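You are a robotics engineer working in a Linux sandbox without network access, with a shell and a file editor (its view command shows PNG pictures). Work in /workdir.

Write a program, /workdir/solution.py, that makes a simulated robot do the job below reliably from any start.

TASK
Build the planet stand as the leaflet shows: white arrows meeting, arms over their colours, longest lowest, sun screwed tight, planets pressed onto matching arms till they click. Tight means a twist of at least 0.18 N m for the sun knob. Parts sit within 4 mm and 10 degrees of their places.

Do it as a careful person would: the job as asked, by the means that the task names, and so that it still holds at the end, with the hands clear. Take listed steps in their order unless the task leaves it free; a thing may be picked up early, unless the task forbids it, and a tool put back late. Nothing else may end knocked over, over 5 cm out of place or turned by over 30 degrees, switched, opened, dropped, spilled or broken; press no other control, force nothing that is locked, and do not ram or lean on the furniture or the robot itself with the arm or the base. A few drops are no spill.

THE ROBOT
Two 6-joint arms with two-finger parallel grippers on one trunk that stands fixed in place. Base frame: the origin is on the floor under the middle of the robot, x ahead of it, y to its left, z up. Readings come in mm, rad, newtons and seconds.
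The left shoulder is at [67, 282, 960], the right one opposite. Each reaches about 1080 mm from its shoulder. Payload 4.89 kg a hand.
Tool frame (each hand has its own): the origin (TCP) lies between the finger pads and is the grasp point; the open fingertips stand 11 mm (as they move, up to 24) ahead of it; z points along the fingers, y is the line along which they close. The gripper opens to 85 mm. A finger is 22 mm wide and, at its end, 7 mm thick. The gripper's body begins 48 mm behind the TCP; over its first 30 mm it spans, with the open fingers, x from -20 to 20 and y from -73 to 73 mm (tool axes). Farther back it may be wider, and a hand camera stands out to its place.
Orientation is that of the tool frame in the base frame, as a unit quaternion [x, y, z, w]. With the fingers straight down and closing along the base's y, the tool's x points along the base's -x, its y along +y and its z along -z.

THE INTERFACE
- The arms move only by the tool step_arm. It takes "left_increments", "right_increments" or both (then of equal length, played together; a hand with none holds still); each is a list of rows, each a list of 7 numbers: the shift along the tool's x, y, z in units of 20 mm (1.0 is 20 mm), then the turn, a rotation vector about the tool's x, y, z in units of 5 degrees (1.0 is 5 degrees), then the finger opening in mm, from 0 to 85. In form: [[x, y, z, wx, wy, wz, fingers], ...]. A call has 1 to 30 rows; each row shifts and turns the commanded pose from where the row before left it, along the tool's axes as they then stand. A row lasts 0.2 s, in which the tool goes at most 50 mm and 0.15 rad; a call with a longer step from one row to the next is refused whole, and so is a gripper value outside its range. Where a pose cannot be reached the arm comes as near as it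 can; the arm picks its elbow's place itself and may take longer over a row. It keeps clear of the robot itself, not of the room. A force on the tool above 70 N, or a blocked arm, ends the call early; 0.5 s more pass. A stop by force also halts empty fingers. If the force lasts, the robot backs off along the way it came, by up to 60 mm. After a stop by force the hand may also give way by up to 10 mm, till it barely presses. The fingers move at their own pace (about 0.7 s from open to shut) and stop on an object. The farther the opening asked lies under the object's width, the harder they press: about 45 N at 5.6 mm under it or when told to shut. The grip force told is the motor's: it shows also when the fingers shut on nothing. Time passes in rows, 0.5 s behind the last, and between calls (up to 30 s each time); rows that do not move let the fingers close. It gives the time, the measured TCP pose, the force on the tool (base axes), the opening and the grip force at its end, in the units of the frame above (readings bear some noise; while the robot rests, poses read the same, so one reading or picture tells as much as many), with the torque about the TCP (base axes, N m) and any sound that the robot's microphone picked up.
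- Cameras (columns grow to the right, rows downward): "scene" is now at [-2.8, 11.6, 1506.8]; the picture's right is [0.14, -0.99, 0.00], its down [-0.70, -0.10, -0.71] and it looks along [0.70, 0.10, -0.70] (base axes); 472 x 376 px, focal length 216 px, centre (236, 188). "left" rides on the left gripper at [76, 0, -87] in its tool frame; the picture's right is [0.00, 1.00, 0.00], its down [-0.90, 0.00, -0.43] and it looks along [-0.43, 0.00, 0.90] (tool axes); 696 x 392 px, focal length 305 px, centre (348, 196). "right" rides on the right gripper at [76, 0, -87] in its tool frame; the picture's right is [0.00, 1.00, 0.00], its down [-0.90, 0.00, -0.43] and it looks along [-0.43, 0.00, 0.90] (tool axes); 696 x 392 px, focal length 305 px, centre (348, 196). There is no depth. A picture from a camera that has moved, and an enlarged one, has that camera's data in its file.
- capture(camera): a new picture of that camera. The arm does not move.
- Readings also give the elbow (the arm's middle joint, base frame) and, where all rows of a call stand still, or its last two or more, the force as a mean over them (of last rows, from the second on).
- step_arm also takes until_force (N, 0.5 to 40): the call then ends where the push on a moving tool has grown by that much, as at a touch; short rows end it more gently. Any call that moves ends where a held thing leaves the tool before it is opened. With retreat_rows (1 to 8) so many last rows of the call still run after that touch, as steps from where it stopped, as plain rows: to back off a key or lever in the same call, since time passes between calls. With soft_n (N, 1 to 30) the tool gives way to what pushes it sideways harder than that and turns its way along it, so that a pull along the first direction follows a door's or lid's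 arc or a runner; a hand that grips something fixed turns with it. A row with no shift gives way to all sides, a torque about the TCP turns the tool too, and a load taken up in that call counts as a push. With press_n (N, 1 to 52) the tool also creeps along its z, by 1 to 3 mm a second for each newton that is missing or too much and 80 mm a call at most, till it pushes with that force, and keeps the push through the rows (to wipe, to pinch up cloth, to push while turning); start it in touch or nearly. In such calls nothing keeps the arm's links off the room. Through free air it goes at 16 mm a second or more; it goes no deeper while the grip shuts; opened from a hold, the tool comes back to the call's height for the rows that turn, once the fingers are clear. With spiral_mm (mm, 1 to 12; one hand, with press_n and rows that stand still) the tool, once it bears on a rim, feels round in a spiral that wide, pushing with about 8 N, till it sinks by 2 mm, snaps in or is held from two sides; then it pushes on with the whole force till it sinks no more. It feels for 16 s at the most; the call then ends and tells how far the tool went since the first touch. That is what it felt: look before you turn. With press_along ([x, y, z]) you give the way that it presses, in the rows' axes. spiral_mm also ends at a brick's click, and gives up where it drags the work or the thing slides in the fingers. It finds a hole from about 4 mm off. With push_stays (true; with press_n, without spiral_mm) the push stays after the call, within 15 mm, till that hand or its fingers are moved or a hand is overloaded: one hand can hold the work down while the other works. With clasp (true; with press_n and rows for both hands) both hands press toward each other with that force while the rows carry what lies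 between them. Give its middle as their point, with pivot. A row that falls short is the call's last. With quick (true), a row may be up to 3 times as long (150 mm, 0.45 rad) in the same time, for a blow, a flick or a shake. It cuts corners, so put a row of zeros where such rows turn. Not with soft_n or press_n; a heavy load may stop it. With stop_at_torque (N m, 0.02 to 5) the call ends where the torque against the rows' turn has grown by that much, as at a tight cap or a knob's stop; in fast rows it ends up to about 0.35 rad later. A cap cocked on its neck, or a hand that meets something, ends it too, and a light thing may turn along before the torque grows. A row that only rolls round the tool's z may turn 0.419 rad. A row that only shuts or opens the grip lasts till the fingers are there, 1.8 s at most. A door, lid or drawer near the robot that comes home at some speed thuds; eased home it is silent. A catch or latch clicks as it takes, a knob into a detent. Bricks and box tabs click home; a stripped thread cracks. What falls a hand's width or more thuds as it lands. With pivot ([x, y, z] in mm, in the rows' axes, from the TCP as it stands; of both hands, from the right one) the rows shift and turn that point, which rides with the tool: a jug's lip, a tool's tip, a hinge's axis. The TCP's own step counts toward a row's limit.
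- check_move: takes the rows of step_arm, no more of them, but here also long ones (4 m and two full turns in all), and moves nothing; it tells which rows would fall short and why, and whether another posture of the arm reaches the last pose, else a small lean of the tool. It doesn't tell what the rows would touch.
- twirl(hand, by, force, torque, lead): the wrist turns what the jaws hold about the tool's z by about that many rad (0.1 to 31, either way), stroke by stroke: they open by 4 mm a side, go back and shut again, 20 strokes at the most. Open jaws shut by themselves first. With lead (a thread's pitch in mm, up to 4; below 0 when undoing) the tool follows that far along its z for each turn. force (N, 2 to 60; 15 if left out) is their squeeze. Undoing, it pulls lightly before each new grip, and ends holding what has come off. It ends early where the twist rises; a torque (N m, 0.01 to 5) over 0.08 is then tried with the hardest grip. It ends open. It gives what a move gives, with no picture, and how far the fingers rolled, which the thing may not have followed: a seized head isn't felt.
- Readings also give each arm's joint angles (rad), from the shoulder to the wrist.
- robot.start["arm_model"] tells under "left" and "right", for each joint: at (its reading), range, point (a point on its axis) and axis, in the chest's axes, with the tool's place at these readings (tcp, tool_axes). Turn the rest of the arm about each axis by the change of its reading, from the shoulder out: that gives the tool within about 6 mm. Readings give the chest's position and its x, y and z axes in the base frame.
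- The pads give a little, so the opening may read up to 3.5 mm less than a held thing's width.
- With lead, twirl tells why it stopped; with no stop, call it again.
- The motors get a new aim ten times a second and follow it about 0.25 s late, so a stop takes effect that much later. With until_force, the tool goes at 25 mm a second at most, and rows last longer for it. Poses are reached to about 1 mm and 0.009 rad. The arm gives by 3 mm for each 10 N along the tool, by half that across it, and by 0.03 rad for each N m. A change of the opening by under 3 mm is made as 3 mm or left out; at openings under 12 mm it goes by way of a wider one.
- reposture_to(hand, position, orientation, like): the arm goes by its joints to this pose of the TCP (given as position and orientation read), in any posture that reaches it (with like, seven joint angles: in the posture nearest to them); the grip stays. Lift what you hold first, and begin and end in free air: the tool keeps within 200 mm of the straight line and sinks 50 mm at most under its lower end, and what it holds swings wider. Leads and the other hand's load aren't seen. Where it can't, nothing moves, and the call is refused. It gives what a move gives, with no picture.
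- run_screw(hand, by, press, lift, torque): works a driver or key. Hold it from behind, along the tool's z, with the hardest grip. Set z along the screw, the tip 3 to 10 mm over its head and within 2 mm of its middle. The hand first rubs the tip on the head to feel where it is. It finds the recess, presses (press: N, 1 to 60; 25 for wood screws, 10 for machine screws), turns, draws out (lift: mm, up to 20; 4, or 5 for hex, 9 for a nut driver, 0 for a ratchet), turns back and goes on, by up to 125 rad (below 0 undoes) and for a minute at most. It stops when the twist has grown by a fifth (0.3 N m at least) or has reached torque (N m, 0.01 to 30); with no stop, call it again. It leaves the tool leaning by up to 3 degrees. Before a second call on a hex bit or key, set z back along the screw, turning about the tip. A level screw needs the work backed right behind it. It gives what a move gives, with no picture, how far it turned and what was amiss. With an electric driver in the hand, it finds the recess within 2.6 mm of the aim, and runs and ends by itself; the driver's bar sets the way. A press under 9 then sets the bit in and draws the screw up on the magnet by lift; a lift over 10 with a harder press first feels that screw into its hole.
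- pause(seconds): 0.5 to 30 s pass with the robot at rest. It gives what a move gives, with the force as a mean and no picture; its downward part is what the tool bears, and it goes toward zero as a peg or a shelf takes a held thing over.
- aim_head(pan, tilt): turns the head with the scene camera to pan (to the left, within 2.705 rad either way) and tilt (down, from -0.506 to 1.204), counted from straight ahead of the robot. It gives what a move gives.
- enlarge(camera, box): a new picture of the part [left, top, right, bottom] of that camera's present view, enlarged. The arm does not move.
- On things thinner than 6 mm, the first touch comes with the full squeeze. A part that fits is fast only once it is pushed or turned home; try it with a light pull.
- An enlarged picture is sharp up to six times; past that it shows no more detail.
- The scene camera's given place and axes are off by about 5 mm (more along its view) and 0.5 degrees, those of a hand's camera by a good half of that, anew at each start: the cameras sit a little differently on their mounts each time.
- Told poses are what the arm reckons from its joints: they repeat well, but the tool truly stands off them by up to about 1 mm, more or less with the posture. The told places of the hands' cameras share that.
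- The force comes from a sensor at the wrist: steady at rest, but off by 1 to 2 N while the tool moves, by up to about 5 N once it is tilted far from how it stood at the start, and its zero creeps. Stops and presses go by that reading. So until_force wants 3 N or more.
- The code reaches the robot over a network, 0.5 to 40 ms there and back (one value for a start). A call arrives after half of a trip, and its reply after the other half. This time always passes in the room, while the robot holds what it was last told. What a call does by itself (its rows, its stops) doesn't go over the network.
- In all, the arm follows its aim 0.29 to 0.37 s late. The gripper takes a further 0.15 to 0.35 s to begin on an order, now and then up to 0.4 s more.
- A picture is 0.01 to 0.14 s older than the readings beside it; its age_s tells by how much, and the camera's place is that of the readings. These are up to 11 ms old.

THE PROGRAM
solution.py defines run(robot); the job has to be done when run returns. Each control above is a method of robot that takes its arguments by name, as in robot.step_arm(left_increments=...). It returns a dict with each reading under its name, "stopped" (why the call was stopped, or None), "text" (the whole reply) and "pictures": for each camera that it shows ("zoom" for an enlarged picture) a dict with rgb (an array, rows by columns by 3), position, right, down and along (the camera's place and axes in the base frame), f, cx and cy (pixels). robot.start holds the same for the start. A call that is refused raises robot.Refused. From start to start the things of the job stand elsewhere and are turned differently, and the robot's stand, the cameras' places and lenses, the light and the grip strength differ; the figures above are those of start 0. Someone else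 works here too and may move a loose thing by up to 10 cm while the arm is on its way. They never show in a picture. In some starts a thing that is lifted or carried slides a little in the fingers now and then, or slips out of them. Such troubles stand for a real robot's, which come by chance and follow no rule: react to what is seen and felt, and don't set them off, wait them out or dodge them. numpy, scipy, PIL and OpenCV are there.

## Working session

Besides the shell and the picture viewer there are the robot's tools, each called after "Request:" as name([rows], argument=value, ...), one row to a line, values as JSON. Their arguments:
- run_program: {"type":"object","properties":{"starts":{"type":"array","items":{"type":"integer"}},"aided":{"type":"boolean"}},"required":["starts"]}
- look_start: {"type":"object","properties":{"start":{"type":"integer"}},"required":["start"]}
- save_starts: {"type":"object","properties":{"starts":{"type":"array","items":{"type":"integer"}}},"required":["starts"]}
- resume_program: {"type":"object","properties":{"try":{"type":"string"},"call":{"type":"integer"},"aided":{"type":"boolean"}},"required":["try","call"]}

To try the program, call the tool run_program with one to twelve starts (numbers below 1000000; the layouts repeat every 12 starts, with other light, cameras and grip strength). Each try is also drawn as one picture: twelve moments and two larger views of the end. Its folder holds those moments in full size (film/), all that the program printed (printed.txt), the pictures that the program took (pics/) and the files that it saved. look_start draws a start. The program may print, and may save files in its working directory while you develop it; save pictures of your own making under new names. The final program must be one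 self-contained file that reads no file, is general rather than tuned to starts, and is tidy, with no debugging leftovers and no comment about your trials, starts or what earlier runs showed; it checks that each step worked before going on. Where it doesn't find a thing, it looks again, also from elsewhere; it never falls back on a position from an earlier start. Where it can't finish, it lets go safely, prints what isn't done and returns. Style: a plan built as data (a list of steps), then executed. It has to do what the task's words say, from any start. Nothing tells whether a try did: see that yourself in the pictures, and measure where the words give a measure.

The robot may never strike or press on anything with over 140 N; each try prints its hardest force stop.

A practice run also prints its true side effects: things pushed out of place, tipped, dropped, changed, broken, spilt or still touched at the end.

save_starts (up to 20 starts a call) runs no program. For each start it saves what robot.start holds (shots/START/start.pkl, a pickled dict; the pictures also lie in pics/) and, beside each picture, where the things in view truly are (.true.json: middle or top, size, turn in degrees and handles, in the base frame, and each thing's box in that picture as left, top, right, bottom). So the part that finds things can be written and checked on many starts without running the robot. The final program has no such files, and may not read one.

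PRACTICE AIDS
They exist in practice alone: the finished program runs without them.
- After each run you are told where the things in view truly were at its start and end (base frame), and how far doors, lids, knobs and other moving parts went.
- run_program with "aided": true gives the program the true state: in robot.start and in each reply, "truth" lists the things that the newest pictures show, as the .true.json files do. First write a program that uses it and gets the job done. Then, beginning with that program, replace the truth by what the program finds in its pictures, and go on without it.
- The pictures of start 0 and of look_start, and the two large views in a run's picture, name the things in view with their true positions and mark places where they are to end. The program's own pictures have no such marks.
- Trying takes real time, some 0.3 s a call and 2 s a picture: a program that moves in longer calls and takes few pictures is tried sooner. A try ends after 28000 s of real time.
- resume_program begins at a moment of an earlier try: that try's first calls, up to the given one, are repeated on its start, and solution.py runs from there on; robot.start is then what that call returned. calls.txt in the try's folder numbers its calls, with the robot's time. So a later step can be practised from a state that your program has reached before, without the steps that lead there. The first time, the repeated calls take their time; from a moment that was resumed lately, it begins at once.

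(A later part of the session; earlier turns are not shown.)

```bash
cd /workdir; wc -l src/*.py dev/hooks.py; cat src/a_geometry.py src/b_shapes.py src/c_parts.py
```

```text
  102 src/a_geometry.py
  161 src/b_shapes.py
  105 src/c_parts.py
  146 src/d_fit.py
   69 src/e_spot.py
  223 src/f_arm.py
  191 src/g_bench.py
  260 src/h_plan.py
  297 src/i_work.py
  273 src/j_steps.py
  116 dev/hooks.py
 1943 total
"""Builds the planet stand: dial, five arms with spacers, sun knob, five planets.

Lengths are in mm, forces in N, angles in degrees.  A frame is a 4x4 matrix.
"""
from collections.abc import Callable
from contextlib import suppress
from dataclasses import dataclass, field, replace
from functools import cached_property, lru_cache
from itertools import product

import cv2
import numpy as np
from scipy.ndimage import gaussian_filter1d
from scipy.spatial.transform import Rotation

# --------------------------------------------------------------------------
# Frames
# --------------------------------------------------------------------------

UP = np.array([0.0, 0.0, 1.0])


def frame(place=(0, 0, 0), axes=None):
    result = np.eye(4)
    result[:3, 3] = place
    if axes is not None:
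        result[:3, :3] = axes
    return result


def turn(vector):
    """The rotation matrix of a rotation vector in degrees."""
    return Rotation.from_rotvec(np.radians(vector)).as_matrix()


def turn_between(first, second):
    """The rotation vector in degrees that takes one set of axes to another."""
    return np.degrees(Rotation.from_matrix(second[:3, :3] @ first[:3, :3].T).as_rotvec())


def inverse(pose):
    return frame(-pose[:3, :3].T @ pose[:3, 3], pose[:3, :3].T)


def carry(pose, points):
    return np.asarray(points, float) @ pose[:3, :3].T + pose[:3, 3]


def shifted(pose, shift):
    return frame(pose[:3, 3] + shift, pose[:3, :3])


def raised(pose, height):
    return shifted(pose, height * UP)


def turned(pose, vector, pivot=None):
    """The pose turned about a pivot (its own origin if none is given)."""
    pivot = pose[:3, 3] if pivot is None else pivot
    rotation = turn(vector)
    return frame(pivot + rotation @ (pose[:3, 3] - pivot), rotation @ pose[:3, :3])


def unit(vectors):
    return vectors / np.maximum(np.linalg.norm(vectors, axis=-1, keepdims=True), 1e-9)


def heading(degrees):
    radians = np.radians(np.asarray(degrees, float))
    return np.stack([np.cos(radians), np.sin(radians), np.zeros_like(radians)], -1)


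def bearing(vector):
    return float(np.degrees(np.arctan2(vector[1], vector[0])))


def wrapped(degrees):
    return (degrees + 180) % 360 - 180


def swing(first, second):
    """The shortest rotation vector that takes one direction to another."""
    axis = np.cross(first, second)
    return unit(axis) * np.degrees(np.arctan2(np.linalg.norm(axis), np.dot(first, second)))


def tilt_of(pose):
    return float(np.degrees(np.arccos(np.clip(pose[2, 2], -1, 1))))


def level(place, yaw=0.0):
    return frame(place, turn(yaw * UP))


def span(low, high, step):
    return np.arange(low, high + step / 2, step, dtype=float)


def grid(xs, ys, height):
    return np.stack(np.meshgrid(xs, ys, [height]), -1).reshape(-1, 3)


# --------------------------------------------------------------------------
# Shapes
# --------------------------------------------------------------------------

def line_samples(start, end, spacing):
    """Points along a straight edge, each with the edge's direction: rows of six."""
    count = int(np.clip(round(np.linalg.norm(end - start) / spacing), 1, 120))
    points = start + np.outer((np.arange(count) + 0.5) / count, end - start)
    return np.hstack([points, np.tile(unit(end - start), (count, 1))])


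def circle_samples(centre, radius, spacing, axes=np.eye(3)):
    count = int(np.clip(2 * np.pi * radius / spacing, 12, 96))
    angles = np.arange(count) * 360 / count
    return np.hstack([centre + radius * heading(angles) @ axes.T, heading(angles + 90) @ axes.T])


@dataclass
class Prism:
    """A round, oblong (4 sides) or hexagonal solid along z; outline lists (radius, z) upward."""
    colour: str
    outline: list
    sides: int = 0
    at: tuple = (0.0, 0.0)
    longer: float = 0.0
    hole: "Prism" = None

    def beside(self, points):
        x, y = abs(points[..., 0] - self.at[0]), abs(points[..., 1] - self.at[1])
        if self.sides == 6:
            across = np.maximum(x, 0.5 * x + 0.866 * y)
        elif self.sides == 4:
            across = np.maximum(x - self.longer, y)
        else:
            across = np.hypot(x, y)
        radii, heights = np.transpose(self.outline)
        return across - np.interp(points[..., 2], heights, radii)

    def distance(self, points):
        z = points[..., 2]
        result = np.maximum(self.beside(points), np.maximum(self.outline[0][1] - z, z - self.outline[-1][1]))
        return result if self.hole is None else np.maximum(result, -self.hole.beside(points))

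    def upright_edges(self, radius, z, eye):
        """Where the upright edges, or a round solid's flanks as seen from the eye, pass at height z."""
        if self.sides == 4:
            flat = np.array([[1, 1, 0], [-1, 1, 0], [-1, -1, 0], [1, -1, 0]]) * [radius + self.longer, radius, 0]
        elif self.sides == 6:
            flat = heading(np.arange(30.0, 390, 60)) * radius / 0.866
        else:
            toward = eye[:2] - self.at
            half = np.degrees(np.arccos(min(radius / max(np.linalg.norm(toward), 1e-6), 1.0)))
            flat = heading(bearing(toward) + np.array([-half, half])) * radius
        return flat + [*self.at, z]

    def edges(self, eye, spacing):
        rings = [self.upright_edges(radius, z, eye) for radius, z in self.outline]
        found = [line_samples(a, b, spacing) for low, high in zip(rings, rings[1:])
                 for a, b in zip(low, high) if np.linalg.norm(b - a) > spacing / 2]
        for ring, (radius, z) in zip(rings, self.outline):
            if self.sides:
                found += [line_samples(a, b, spacing) for a, b in zip(ring, np.roll(ring, 1, 0))]
            else:
                found.append(circle_samples(np.array([*self.at, z]), radius, spacing))
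        return np.vstack(found + ([self.hole.edges(eye, spacing)] if self.hole else []))

    @cached_property
    def skin(self):
        """Points that outline the solid from every side."""
        solid = replace(self, hole=None)
        eyes = 1e4 * heading(np.array([0.0] if self.sides else [0.0, 60.0, 120.0]))
        return np.unique(np.vstack([solid.edges(eye, 4.0)[:, :3] for eye in eyes]).round(2), axis=0)


@dataclass
class Ball:
    colour: str
    radius: float

    def distance(self, points):
        return np.linalg.norm(points, axis=-1) - self.radius

    def edges(self, eye, spacing):
        share = self.radius / np.linalg.norm(eye)
        return circle_samples(eye * share ** 2, self.radius * np.sqrt(1 - share ** 2), spacing / 2,
                              turn(swing(UP, unit(eye))))

    @cached_property
    def skin(self):
        return np.vstack([circle_samples(z * self.radius * UP, self.radius * np.sqrt(1 - z * z), 5.0)[:, :3]
                          for z in np.sin(np.radians(np.arange(-80, 81, 20)))])


@dataclass
class Print:
    """Straight edges of a pattern on a surface, each given by its two ends."""
    ends: np.ndarray
    colour: str = None

    def distance(self, points):
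        return np.full(points.shape[:-1], np.inf)

    def edges(self, eye, spacing):
        return np.vstack([line_samples(start, end, spacing) for start, end in np.asarray(self.ends, float)])

    @cached_property
    def skin(self):
        return np.reshape(self.ends, (-1, 3))

    @property
    def inside(self):
        return self.skin.mean(0) + np.vstack([np.zeros(3), self.ends[:, 0] - self.skin.mean(0)]) / 2

    @property
    def outside(self):
        return self.skin.mean(0) + 2 * (self.ends.mean(1) - self.skin.mean(0))


def disc(colour, radius, low, high, chamfer=0.0, **more):
    outline = [(radius - chamfer, low), (radius, low + chamfer), (radius, high - chamfer), (radius - chamfer, high)]
    return Prism(colour, outline if chamfer else outline[1:3], **more)


def block(colour, xs, ys, zs):
    half_x, half_y = abs(xs[1] - xs[0]) / 2, abs(ys[1] - ys[0]) / 2
    return Prism(colour, [(half_y, min(zs)), (half_y, max(zs))], 4, (np.mean(xs), np.mean(ys)), half_x - half_y)


@dataclass(eq=False)
class Body:
    """Solids that move together."""
    name: str
    solids: list
    pose: np.ndarray = field(default_factory=frame)
    skin: np.ndarray = None

    def __post_init__(self):
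        if self.skin is None:
            self.skin = np.vstack([solid.skin for solid in self.solids])

    @property
    def place(self):
        return self.pose[:3, 3]

    def at(self, pose):
        return replace(self, pose=pose)

    def points(self):
        return carry(self.pose, self.skin)

    def distance(self, points):
        local = carry(inverse(self.pose), points)
        return np.min([solid.distance(local) for solid in self.solids], axis=0)


def gap_between(first, second):
    """The least distance between two bodies; below zero where they overlap."""
    gap = second.distance(first.points()).min()
    return gap if gap > 45 else min(gap, first.distance(second.points()).min())


# --------------------------------------------------------------------------
# The kit.  A ring's origin is the middle of its hole, a knob's the middle of
# its ball, the base's the foot of the post.  z is up when a part is in place;
# x runs along an arm, and the white arrows lie on y.
# --------------------------------------------------------------------------

ARM_LENGTHS = {"blue": 122.0, "orange": 104.0, "red": 88.0, "green": 72.0, "grey": 56.0}
SECTORS = {"blue": 0.0, "red": 120.0, "grey": 180.0, "orange": 240.0, "green": 300.0}
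PLANET_RADII = {"grey": 12.0, "green": 14.0, "red": 13.0, "orange": 17.0, "blue": 16.0}
BASE_HEIGHT, TRAY_HEIGHT = 24.0, 9.0
HEX_HEIGHT, POST_HEIGHT = 113.0, 125.0
BOSS_TOP, PEG_TOP = 16.0, 23.5
THREAD_PITCH = 1.25


@dataclass(eq=False)
class Part(Body):
    """width is what the fingers span; marks pair a colour with points that show it;
    way is how far the part goes down its post or peg."""
    knob: bool = False
    keyed: bool = False
    width: float = 0.0
    marks: list = ()
    way: float = 0.0

    @property
    def depth(self):
        """How far the underside lies below the origin."""
        return -self.skin[:, 2].min()


def around(radius, z=0.0, count=16):
    return radius * heading(np.arange(count) * 360 / count) + z * UP


def arrow(tip, foot, z):
    corners = np.array([(0, tip, z), (12, foot, z), (-12, foot, z)], float)
    return Print(np.stack([corners, np.roll(corners, 1, 0)], 1), "white")


def hexagonal_hole(low, high):
    return disc("brass", 6.4, low, high, sides=6)


def make_post():
    return Body("post", [
        Prism("brass", [(6, 0), (6, HEX_HEIGHT - 3.4), (4.3, HEX_HEIGHT + 0.4)], sides=6),
        Prism("brass", [(4, HEX_HEIGHT + 0.4), (4, POST_HEIGHT - 1.5), (3, POST_HEIGHT)])])


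def make_base():
    marble = Prism("marble", [(100, -BASE_HEIGHT), (100, -8), (96, 0)])
    marks = [("dark", np.vstack([around(72), around(93, count=32), around(97, -18, 32)])),
             ("brass", np.outer(span(20, 110, 10), UP))]
    return Part("base", [marble, arrow(82, 94.3, 0.1)], marks=marks)


def make_dial():
    corners = np.array([[[radius * heading(angle + side) - 4.9 * UP for radius in (23, 61)]
                         for side in (-11.5, 11.5)] for angle in SECTORS.values()])
    hole, pointer = hexagonal_hole(-8, 5), arrow(81.5, 65.5, -4.9)
    solids = [disc("brass", 18, -5, 5, hole=hole), disc("navy", 81.5, -8, -5, hole=hole), pointer,
              *(Print(edges, colour) for edges, colour in zip(corners, SECTORS))]
    marks = [("brass", around(14, 3)), ("navy", 45 * heading(span(30, 330, 60)) - 5 * UP), ("white", pointer.inside)]
    marks += [(colour, np.outer(span(30, 54, 8), heading(angle)) - 5 * UP) for colour, angle in SECTORS.items()]
    return Part("dial", solids, keyed=True, width=36, marks=marks)


def make_arm(colour):
    length = ARM_LENGTHS[colour]
    solids = [disc("brass", 14, -5, 5, 0.6, hole=hexagonal_hole(-5, 5)),
              block(colour, (12, length + 7), (-6, 6), (-5, 3)),
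              disc("brass", 5.75, 3, BOSS_TOP, at=(length, 0)),
              Prism("brass", [(2.4, BOSS_TOP), (2.4, PEG_TOP - 1.3), (1.4, PEG_TOP)], at=(length, 0))]
    marks = [("brass", around(11, 3)), (colour, grid(span(22, length - 14, 5), (-3, 3), 0))]
    return Part(f"{colour} arm", solids, keyed=True, width=28, marks=marks)


def make_spacer():
    hole = Prism("brass", [(8.35, -5), (7.35, -4), (7.35, 4), (8.35, 5)])
    marks = [("brass", np.vstack([around(10, 4), around(10.5, -1)])), ("not brass", around(20))]
    return Part("spacer", [disc("brass", 12.5, -5, 5, 0.6, hole=hole)], width=25, marks=marks)


def make_knob(name, colour, radius, collar, start, end, bore):
    """A ball with a collar that reaches from start to end below its middle."""
    ball = Ball(colour, radius)
    hole = Prism("brass", [(bore + 1.4, -end), (bore, 1.5 - end), (bore, -start)])
    marks = [(colour, 0.85 * ball.skin[::2]), (f"not {colour}", around(1.7 * radius))]
    return Part(name, [ball, disc("brass", collar, -end, -start, hole=hole)], knob=True, width=2 * radius, marks=marks)


def make_planet(colour):
    radius = PLANET_RADII[colour]
    return make_knob(f"{colour} planet", colour, radius, 7.4, radius - 1, radius + 7.2, 2.9)


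def make_sun():
    return make_knob("sun", "brass", 20.0, 14.0, 16.5, 30.0, 4.0)


def make_tray():
    return Body("tray", [block("wood", (-420, 420), (-160, 160), (-TRAY_HEIGHT, 0))])
```

```bash
cd /workdir; cat src/f_arm.py src/g_bench.py
```

```text
# --------------------------------------------------------------------------
# The robot's arms and hands
# --------------------------------------------------------------------------

DOWN = np.diag([-1.0, 1.0, -1.0])
CAMERA_MOUNT = frame((76.3, 0, -87.1), turn([0, -25.47, 0]) @ turn([0, 0, 90]))
HAND_FOCAL, HAND_PICTURE, SCENE_PICTURE = 304.8, np.array([696, 392]), np.array([472, 376])
WIDE_OPEN = 85.0
LINK_RADIUS = 50.0


class Trouble(Exception):
    """A step did not work as it should."""


def leaning(azimuth, lean, roll=0.0):
    """Tool axes with the wrist leaning toward the azimuth; without roll the camera is on top."""
    return turn(azimuth * UP) @ turn([0, lean, 0]) @ turn(roll * UP) @ DOWN


def fingertip(opening):
    """How far the fingertips stand ahead of the TCP."""
    return float(np.interp(opening, (12, 28, 35, 50, 70, 85), (24.1, 23.6, 23.0, 20.9, 16.2, 11.0)))


@lru_cache(maxsize=None)
def make_hand(shut, opened):
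    """The room that the fingers take between two openings, and the rest of the hand."""
    tip, inner, outer = fingertip(shut), shut / 2, opened / 2
    wide = max(62, outer + 31)
    fingers = [block("hand", (-half, half), (side * near, side * far), (tip - 40, end))
               for side in (-1, 1) for half, near, far, end in ((11, inner, outer + 7, tip),
                                                                (9, inner + 7, outer + 16, tip - 12))]
    palm = [block("hand", (-20, 20), (side * inner, side * wide), (-46, tip - 42)) for side in (-1, 1)]
    palm += [block("hand", (-20, 20), (-wide, wide), (-95, -45)), disc("hand", 40, -215, -92),
             block("hand", (-55, -20), (-17, 17), (-112, -69)), block("hand", (65, 100), (-21, 21), (-118, -83)),
             block("hand", (30, 72), (-8, 8), (-132, -112))]
    return Body("fingers", fingers), Body("palm", palm)


def make_finger_marks():
    """The edges of the wide open fingers that the hand's camera sees."""
    ends = np.array([[(11, 44.15, -24), (11, 44.15, 5)], [(11, 49.25, -24), (11, 49.25, 5)],
                     [(11, 44.6, -26.3), (11, 48.6, -26.3)], [(9.5, 44.5, 9.9), (9.5, 48.5, 9.9)],
                     [(-11, 42.7, -20), (-11, 42.7, 4)], [(-6, 42.6, 11), (5, 42.6, 11)]])
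    return Body("finger marks", [Print(np.vstack([ends, ends * [1, -1, 1]]))])


class Arm:
    """The postures of one arm, with its elbow up."""

    def __init__(self, model, chest):
        points, sideways = np.array(model["point"]), np.array(model["axis"][1])
        self.shoulder = points[0] + chest
        self.offset = (points[6] - points[0]) @ sideways
        self.upper, self.fore = (np.linalg.norm(np.cross(points[end] - points[start], sideways))
                                 for start, end in ((1, 3), (3, 4)))
        self.wrist, self.flange = abs(np.array(model["axis"][5:]) @ (model["tcp"] - points[5]))

    def posture(self, pose):
        """The angles (pan, then the wrist's pitch, side and roll) and the wrist's two joints."""
        outer = pose[:3, 3] - self.flange * pose[:3, 2]
        away = outer - self.shoulder
        pan = bearing(away) - np.degrees(np.arcsin(np.clip(self.offset / np.hypot(*away[:2]), -1, 1)))
        ahead = heading(pan)
        local = np.array([ahead, (-ahead[1], ahead[0], 0), UP]) @ pose[:3, :3] @ DOWN
        pitch, side, roll = np.arctan2(local[0, 2], local[2, 2]), -np.arcsin(local[1, 2]), np.arctan2(*local[1, :2])
        inner = outer - self.wrist * (np.cos(pitch) * ahead - np.sin(pitch) * UP)
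        return np.array([pan, *np.degrees([pitch, side, roll])]), inner, outer

    def strain(self, pose, leeway=0.0):
        """Zero for an easy pose, growing toward the arm's limits, infinite beyond them."""
        (_, pitch, side, roll), inner, _ = self.posture(pose)
        reach = np.sqrt(max(np.sum((inner - self.shoulder) ** 2) - self.offset ** 2, 0))
        spare = self.upper + self.fore - reach
        if not 18 - 2 * leeway < spare < 600 or abs(roll) > 169 + leeway or abs(side) > 65 or not -80 < pitch < 55:
            return np.inf
        return max(1 - spare / 70, 0) ** 2 + max(abs(roll) - 160, 0) / 30 + (side / 65) ** 4

    def links(self, pose):
        """Points along the middle of the forearm and the wrist."""
        (pan, *_), inner, outer = self.posture(pose)
        sideways = heading(pan + 90)
        end = inner - self.offset * sideways
        line = end - self.shoulder
        reach = np.linalg.norm(line)
        along = (self.upper ** 2 - self.fore ** 2 + reach ** 2) / (2 * reach)
        elbow = self.shoulder + (along * line + np.sqrt(max(self.upper ** 2 - along ** 2, 0))
                                 * np.cross(line, sideways)) / reach
        return np.vstack([np.linspace(elbow, end, 10), np.linspace(end, inner, 4), np.linspace(inner, outer, 4)])

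    def blend(self, start, end):
        """Poses a short way apart between two poses, with the wrist's joints turning evenly."""
        first, last = self.posture(start)[0], self.posture(end)[0]
        count = int(max(np.linalg.norm(end[:3, 3] - start[:3, 3]) / 30, np.linalg.norm(last - first) / 7)) + 1
        return [frame(place, turn(pan * UP) @ turn([0, pitch, 0]) @ turn([side, 0, 0]) @ turn(roll * UP) @ DOWN)
                for place, (pan, pitch, side, roll)
                in zip(np.linspace(start[:3, 3], end[:3, 3], count + 1)[1:], np.linspace(first, last, count + 1)[1:])]


class Hand:
    """One arm's gripper, camera and force sensor.

    held is the part in it, in the tool's frame; zero is what the force sensor reads in free air.
    """

    def __init__(self, robot, side):
        self.robot, self.side = robot, side
        self.arm = Arm(robot.start["arm_model"][side], np.array(robot.start["chest position"]))
        self.reply = robot.start
        self.opening = WIDE_OPEN
        self.correction = np.eye(4)
        self.held = None
        self.zero = np.zeros(3)
        self.heard = ""

    def reading(self, name):
        return np.array(self.reply[f"{self.side}_{name}"], float)

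    @property
    def pose(self):
        return frame(self.reading("position"), Rotation.from_quat(self.reading("orientation")).as_matrix())

    @property
    def width(self):
        return self.reply[f"{self.side}_width"]

    @property
    def load(self):
        """The held part where it is now."""
        return self.held.at(self.pose @ self.held.pose)

    def bodies(self):
        """What the hand's own camera sees of the hand."""
        fingers, palm = make_hand(round(self.width), round(self.width))
        return [fingers.at(self.pose), replace(palm, solids=palm.solids[:3], pose=self.pose)]

    def send(self, rows, **options):
        """Plays the rows; tells why they were stopped, if they were."""
        for first in range(0, len(rows), 30):
            played = [[*map(float, row), float(self.opening)] for row in rows[first:first + 30]]
            self.reply = self.robot.step_arm(**{f"{self.side}_increments": played}, **options)
            self.heard += self.reply.get("heard") or ""
            if self.reply["stopped"]:
                break
        return self.reply["stopped"]

    def rest(self, rows=1, **options):
        return self.send([np.zeros(6)] * rows, **options)

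    def follow(self, poses, pace=45.0, **options):
        """Goes through the poses, by at most pace mm a row."""
        rows, last = [], self.pose
        for pose in poses:
            shift, rotation = np.array([pose[:3, 3] - last[:3, 3], turn_between(last, pose)]) @ last[:3, :3]
            count = int(max(np.linalg.norm(shift) / pace, np.linalg.norm(rotation) / 8.3)) + 1
            rows += [np.r_[shift @ turn(rotation * done / count) / 20, rotation / 5] / count for done in range(count)]
            last = pose
        return self.send(rows, **options)

    def move(self, pose, pace=20.0, **options):
        return self.follow([pose], pace, **options)

    def shift(self, shift, pace=20.0, **options):
        return self.move(shifted(self.pose, shift), pace, **options)

    def settle(self, pose, within=0.6):
        """Takes up what is left between the tool and a pose close by."""
        for _ in range(3):
            off = np.linalg.norm(pose[:3, 3] - self.pose[:3, 3])
            if off < within and np.linalg.norm(turn_between(self.pose, pose)) < within:
                return
            self.move(pose)

    def feel(self):
        self.rest(3)
        return self.reading("contact_force")

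    def twist(self, axis):
        """The torque reading in N m about an upright axis through a point."""
        moment = np.cross(self.pose[:3, 3] - axis, self.feel()) / 1000
        return (self.reading("ft_torque") + moment)[2]

    def press(self, force, rows=5, **options):
        """Pushes straight down with this force."""
        return self.rest(rows, press_n=float(max(force + self.zero[2], 1)),
                         press_along=[float(share) for share in -self.pose[2, :3]], **options)

    def grip(self, opening):
        if opening != self.opening:
            self.opening = opening
            self.rest()

    def holds(self):
        return self.held is not None and self.held.width - 5.5 < self.width < self.held.width + 3

    def check_grip(self):
        if self.held is not None and not self.holds():
            raise Trouble(f"the {self.held.name} has slipped out of the fingers")

    def look(self, point=None, size=None):
        """The whole picture, or an enlarged one that is size mm high round a point."""
        if point is None:
            return View(self.robot.capture(camera=self.side)["pictures"][self.side], self.correction, self.bodies())
        local = carry(inverse(self.pose @ CAMERA_MOUNT), point)
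        depth = max(local[2], 30)
        half = HAND_PICTURE / 2 * np.clip(size * HAND_FOCAL / depth / HAND_PICTURE[1], 1 / 6, 0.98)
        middle = np.clip(HAND_PICTURE / 2 + HAND_FOCAL * local[:2] / depth, half, HAND_PICTURE - half)
        box = [int(round(edge)) for edge in (*(middle - half), *(middle + half))]
        return View(self.robot.enlarge(camera=self.side, box=box)["pictures"]["zoom"], self.correction, self.bodies())

    def calibrate(self):
        """Finds from the open fingers how the camera sits on its mount."""
        views = [self.look(carry(self.pose, (0, side * 44, -8)), 45) for side in (-1, 1)]
        for view in views:
            view.blockers = []
        tool = views[0].told @ inverse(CAMERA_MOUNT)
        seen, share = fit(make_finger_marks().at(tool), views, (2.5, 2.5, 2.5, 0.1, 0.1, 0.1))
        if share > 0.6:
            self.correction = inverse(CAMERA_MOUNT) @ inverse(seen.pose) @ tool @ CAMERA_MOUNT
        return share > 0.6


# --------------------------------------------------------------------------
# What stands on the table
# --------------------------------------------------------------------------

USUAL_TABLE_HEIGHT = 750.0


def survey_picture(robot, correction):
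    """The middle of the scene camera's view, put together from enlarged pictures."""
    size = SCENE_PICTURE // 4
    corners = [[SCENE_PICTURE // 2 + size * (column, row) - (3 * size[0] // 2, size[1]) for column in range(3)]
               for row in range(2)]
    tiles = [[robot.enlarge(camera="scene", box=[int(edge) for edge in (*corner, *(corner + size))])["pictures"]["zoom"]
              for corner in row] for row in corners]
    return View({**tiles[0][0], "rgb": np.vstack([np.hstack([tile["rgb"] for tile in row]) for row in tiles])},
                correction)


class Bench:
    """The fixed things and the parts.

    Parts are built (in place), loose (lying about) or perched (on their post or peg, but not yet home).
    Phantoms are places where a part seemed to lie, but did not.
    """

    def __init__(self):
        self.base = self.tray = self.table = None
        self.room, self.built, self.loose, self.perched, self.phantoms = [], [], [], [], []

    @property
    def post(self):
        return POST.at(self.base.pose)

    @property
    def floor(self):
        """The height of the tray's top."""
        return self.tray.place[2]

    def supports(self):
        return [self.table, self.tray, self.base]

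    def stand(self):
        """The post and all that is on it."""
        return [self.post, *self.built, *self.perched]

    def obstacles(self, without=None):
        return [body for body in (*self.supports(), *self.stand(), *self.room, *self.loose) if body is not without]

    def update(self, old, new):
        self.loose = [part for part in self.loose if part is not old] + ([new] if new is not None else [])

    def move_base(self, base):
        change = base.pose @ inverse(self.base.pose)
        self.base = base
        self.built, self.perched = ([part.at(change @ part.pose) for part in parts]
                                    for parts in (self.built, self.perched))

    def find_fixtures(self, view, base):
        """Places the tray, the table, the leaflet and any wall beside the table, given the base in that view."""
        tray = make_tray().at(level(base.place + (-40, 0, -BASE_HEIGHT), 90))
        self.tray = fit(tray, [view], (10, 10, 0, 0, 0, 2), [base])[0]
        middle, top = self.tray.place, self.floor - TRAY_HEIGHT
        self.table = Body("table", [block("wood", (middle[0] - 290, 1600), (-900, 900), (top - 200, top))])
        colours = Colours(view, [base, POST.at(base.pose)])
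        self.room = self.find_leaflet(colours, top)
        for side in (-1, 1):
            ys = middle[1] + side * span(450, 800, 5)
            lines = grid(span(750, 1100, 25), ys, top).reshape(len(ys), -1, 3)
            bare = (colours.share("wood", lines) < 0.4) & view.shows(view.project(lines)).all(1)
            if bare.sum() > 12:
                edge = ys[np.convolve(bare, np.ones(5), "valid").argmax()]
                self.room.append(Body("wall", [block("wood", (-200, 1600), (edge, edge + side * 1800), (0, 2000))],
                                      skin=np.array([[0, edge, 0.0]])))

    def find_leaflet(self, colours, top):
        paper = cv2.morphologyEx(colours.masks["white"].astype(np.uint8), cv2.MORPH_CLOSE, np.ones((9, 9)))
        outlines = cv2.findContours(paper, cv2.RETR_EXTERNAL, cv2.CHAIN_APPROX_NONE)[0]
        for outline in sorted(outlines, key=cv2.contourArea, reverse=True)[:4]:
            points = colours.view.on_plane(outline[:, 0], top)
            right, left = (points[np.argmax(side * points[:, 1] - 2 * points[:, 0])] for side in (-1, 1))
            length = np.linalg.norm(left - right)
            if 200 < length < 600 and abs(wrapped(bearing(left - right) - 90)) < 30:
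                sheet = block("paper", (-5, length + 5), (-130, 0), (0, 320))
                return [Body("leaflet", [sheet], level(right, bearing(left - right)))]
        return []

    def lying_places(self, part, middle, reach):
        """Where the part's origin would be if it lay on the table, the tray or the base round there."""
        places = grid(middle[0] + span(-reach[0], reach[0], 2.5), middle[1] + span(-reach[1], reach[1], 2.5),
                      self.floor - 1)
        on_tray, on_base = self.tray.distance(places) < 0, self.base.distance(places + 12 * UP) < 0
        places[:, 2] += 1 + np.select([on_base, on_tray], [BASE_HEIGHT, 0], -TRAY_HEIGHT) + lying_height(part)
        return places

    def colours(self, view):
        return Colours(view, [self.base, *self.stand(), *self.room])

    def spot_parts(self, view, parts, known=()):
        """Those of the parts that the view shows lying about, roughly placed."""
        colours, found = self.colours(view), []
        for part in known:
            colours.erase(part)
        for part in largest_first(parts):
            places = self.lying_places(part, self.tray.place + (70, 0, 0), (300, 590))
            for phantom in self.phantoms:
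                if phantom.name == part.name:
                    places = places[np.linalg.norm(places - phantom.place, axis=1) > 25]
            part = colours.spot(part, places[view.shows(view.project(places))])
            if part is not None:
                colours.erase(part)
                found.append(part)
        return found

    def look_round(self, view, part):
        """Corrects the tray and the part's neighbours by a close view; returns the part as spotted, or None."""
        self.tray = fit(self.tray, [view], (2, 2, 0, 0, 0, 0.3), [self.base])[0]
        colours, result = self.colours(view), None
        for other in largest_first(self.loose):
            distance = other.distance(part.place[None])[0]
            seen = colours.spot(other, self.lying_places(other, other.place, (20, 20))) if distance < 130 else None
            if other is part:
                result = seen
            elif seen is not None:
                self.update(other, fit_lying(seen, [view])[0] if distance < 60 else seen)
            colours.erase(seen or other)
        return result


POST = make_post()


def lying_height(part):
    return part.width / 2 if part.knob else part.depth


def largest_first(parts):
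    return sorted(parts, key=lambda part: (not part.keyed, -part.width))


def fit_stand(base, views, spread, others=()):
    """Fits the base together with its post."""
    stand, share = fit(Body("stand", base.solids + POST.solids, base.pose), views, spread, others)
    return base.at(stand.pose), share


def arrow_contrast(base, view):
    """How much brighter than the marble round it the view shows the base's arrow."""
    pointer = base.solids[1]
    inside, outside = (sample(view.tones, view.project(carry(base.pose, points))[None])[0, :, 0]
                       for points in (pointer.inside, pointer.outside))
    return inside.min() - outside.mean()


def spot_base(view, middle, reach):
    """The base where a view shows it within reach of the middle, turned to its arrow; or None."""
    places = grid(middle[0] + span(-reach[0], reach[0], 4), middle[1] + span(-reach[1], reach[1], 4), middle[2])
    base = Colours(view).spot(make_base(), places[view.shows(view.project(places))])
    if base is None:
        return None
    marble = fit(Body("marble", base.solids[:1], base.pose), [view], (9, 9, 9, 0, 0, 0))[0]
    return max((base.at(level(marble.place, yaw)) for yaw in range(360)), key=lambda base: arrow_contrast(base, view))


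def collar_evidence(knob, colours):
    """The share of the collar that stands out past the ball and shows brass, less the share that does not."""
    ball, collar = knob.solids
    points = carry(knob.pose, collar.skin * (0.8, 0.8, 1))
    off_centre = np.linalg.norm(np.cross(points - knob.place, unit(points - colours.view.eye)), axis=1)
    past = off_centre > ball.radius + 1
    return past.mean() * (2 * colours.share("brass", points[past]) - 1) if past.any() else 0.0


def fit_lying(part, views, others=()):
    """Fits a roughly placed part, trying each way that it may lie; lying flat has the benefit of the doubt."""
    colours = Colours(views[0], others)

    def merit(found):
        seen, share, doubt = found
        evidence = collar_evidence(seen, colours) if part.knob else 0
        return (share - doubt + evidence / 2) * len(visible_edges(seen, views[0], others)[0])

    flat = [] if part.knob else [(*fit(part, views, (3, 3, 0.15, 0.1, 0.1, 2 * part.keyed), others), 0.3)]
    if part.keyed:
        guesses, spread = [part], (3, 3, 4, 4, 4, 2)
    else:
        tilt, count = (82, 12) if part.knob else (33, 6)
        guesses = [part.at(frame(part.place, turn(vector))) for vector in (0 * UP, *(tilt * around(1, count=count)))]
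        spread = (2.5, 2.5, 2.5, 12, 12, 0)
    return max(flat + [(*fit(guess, views, spread, others), 0.4) for guess in guesses], key=merit)[:2]
```

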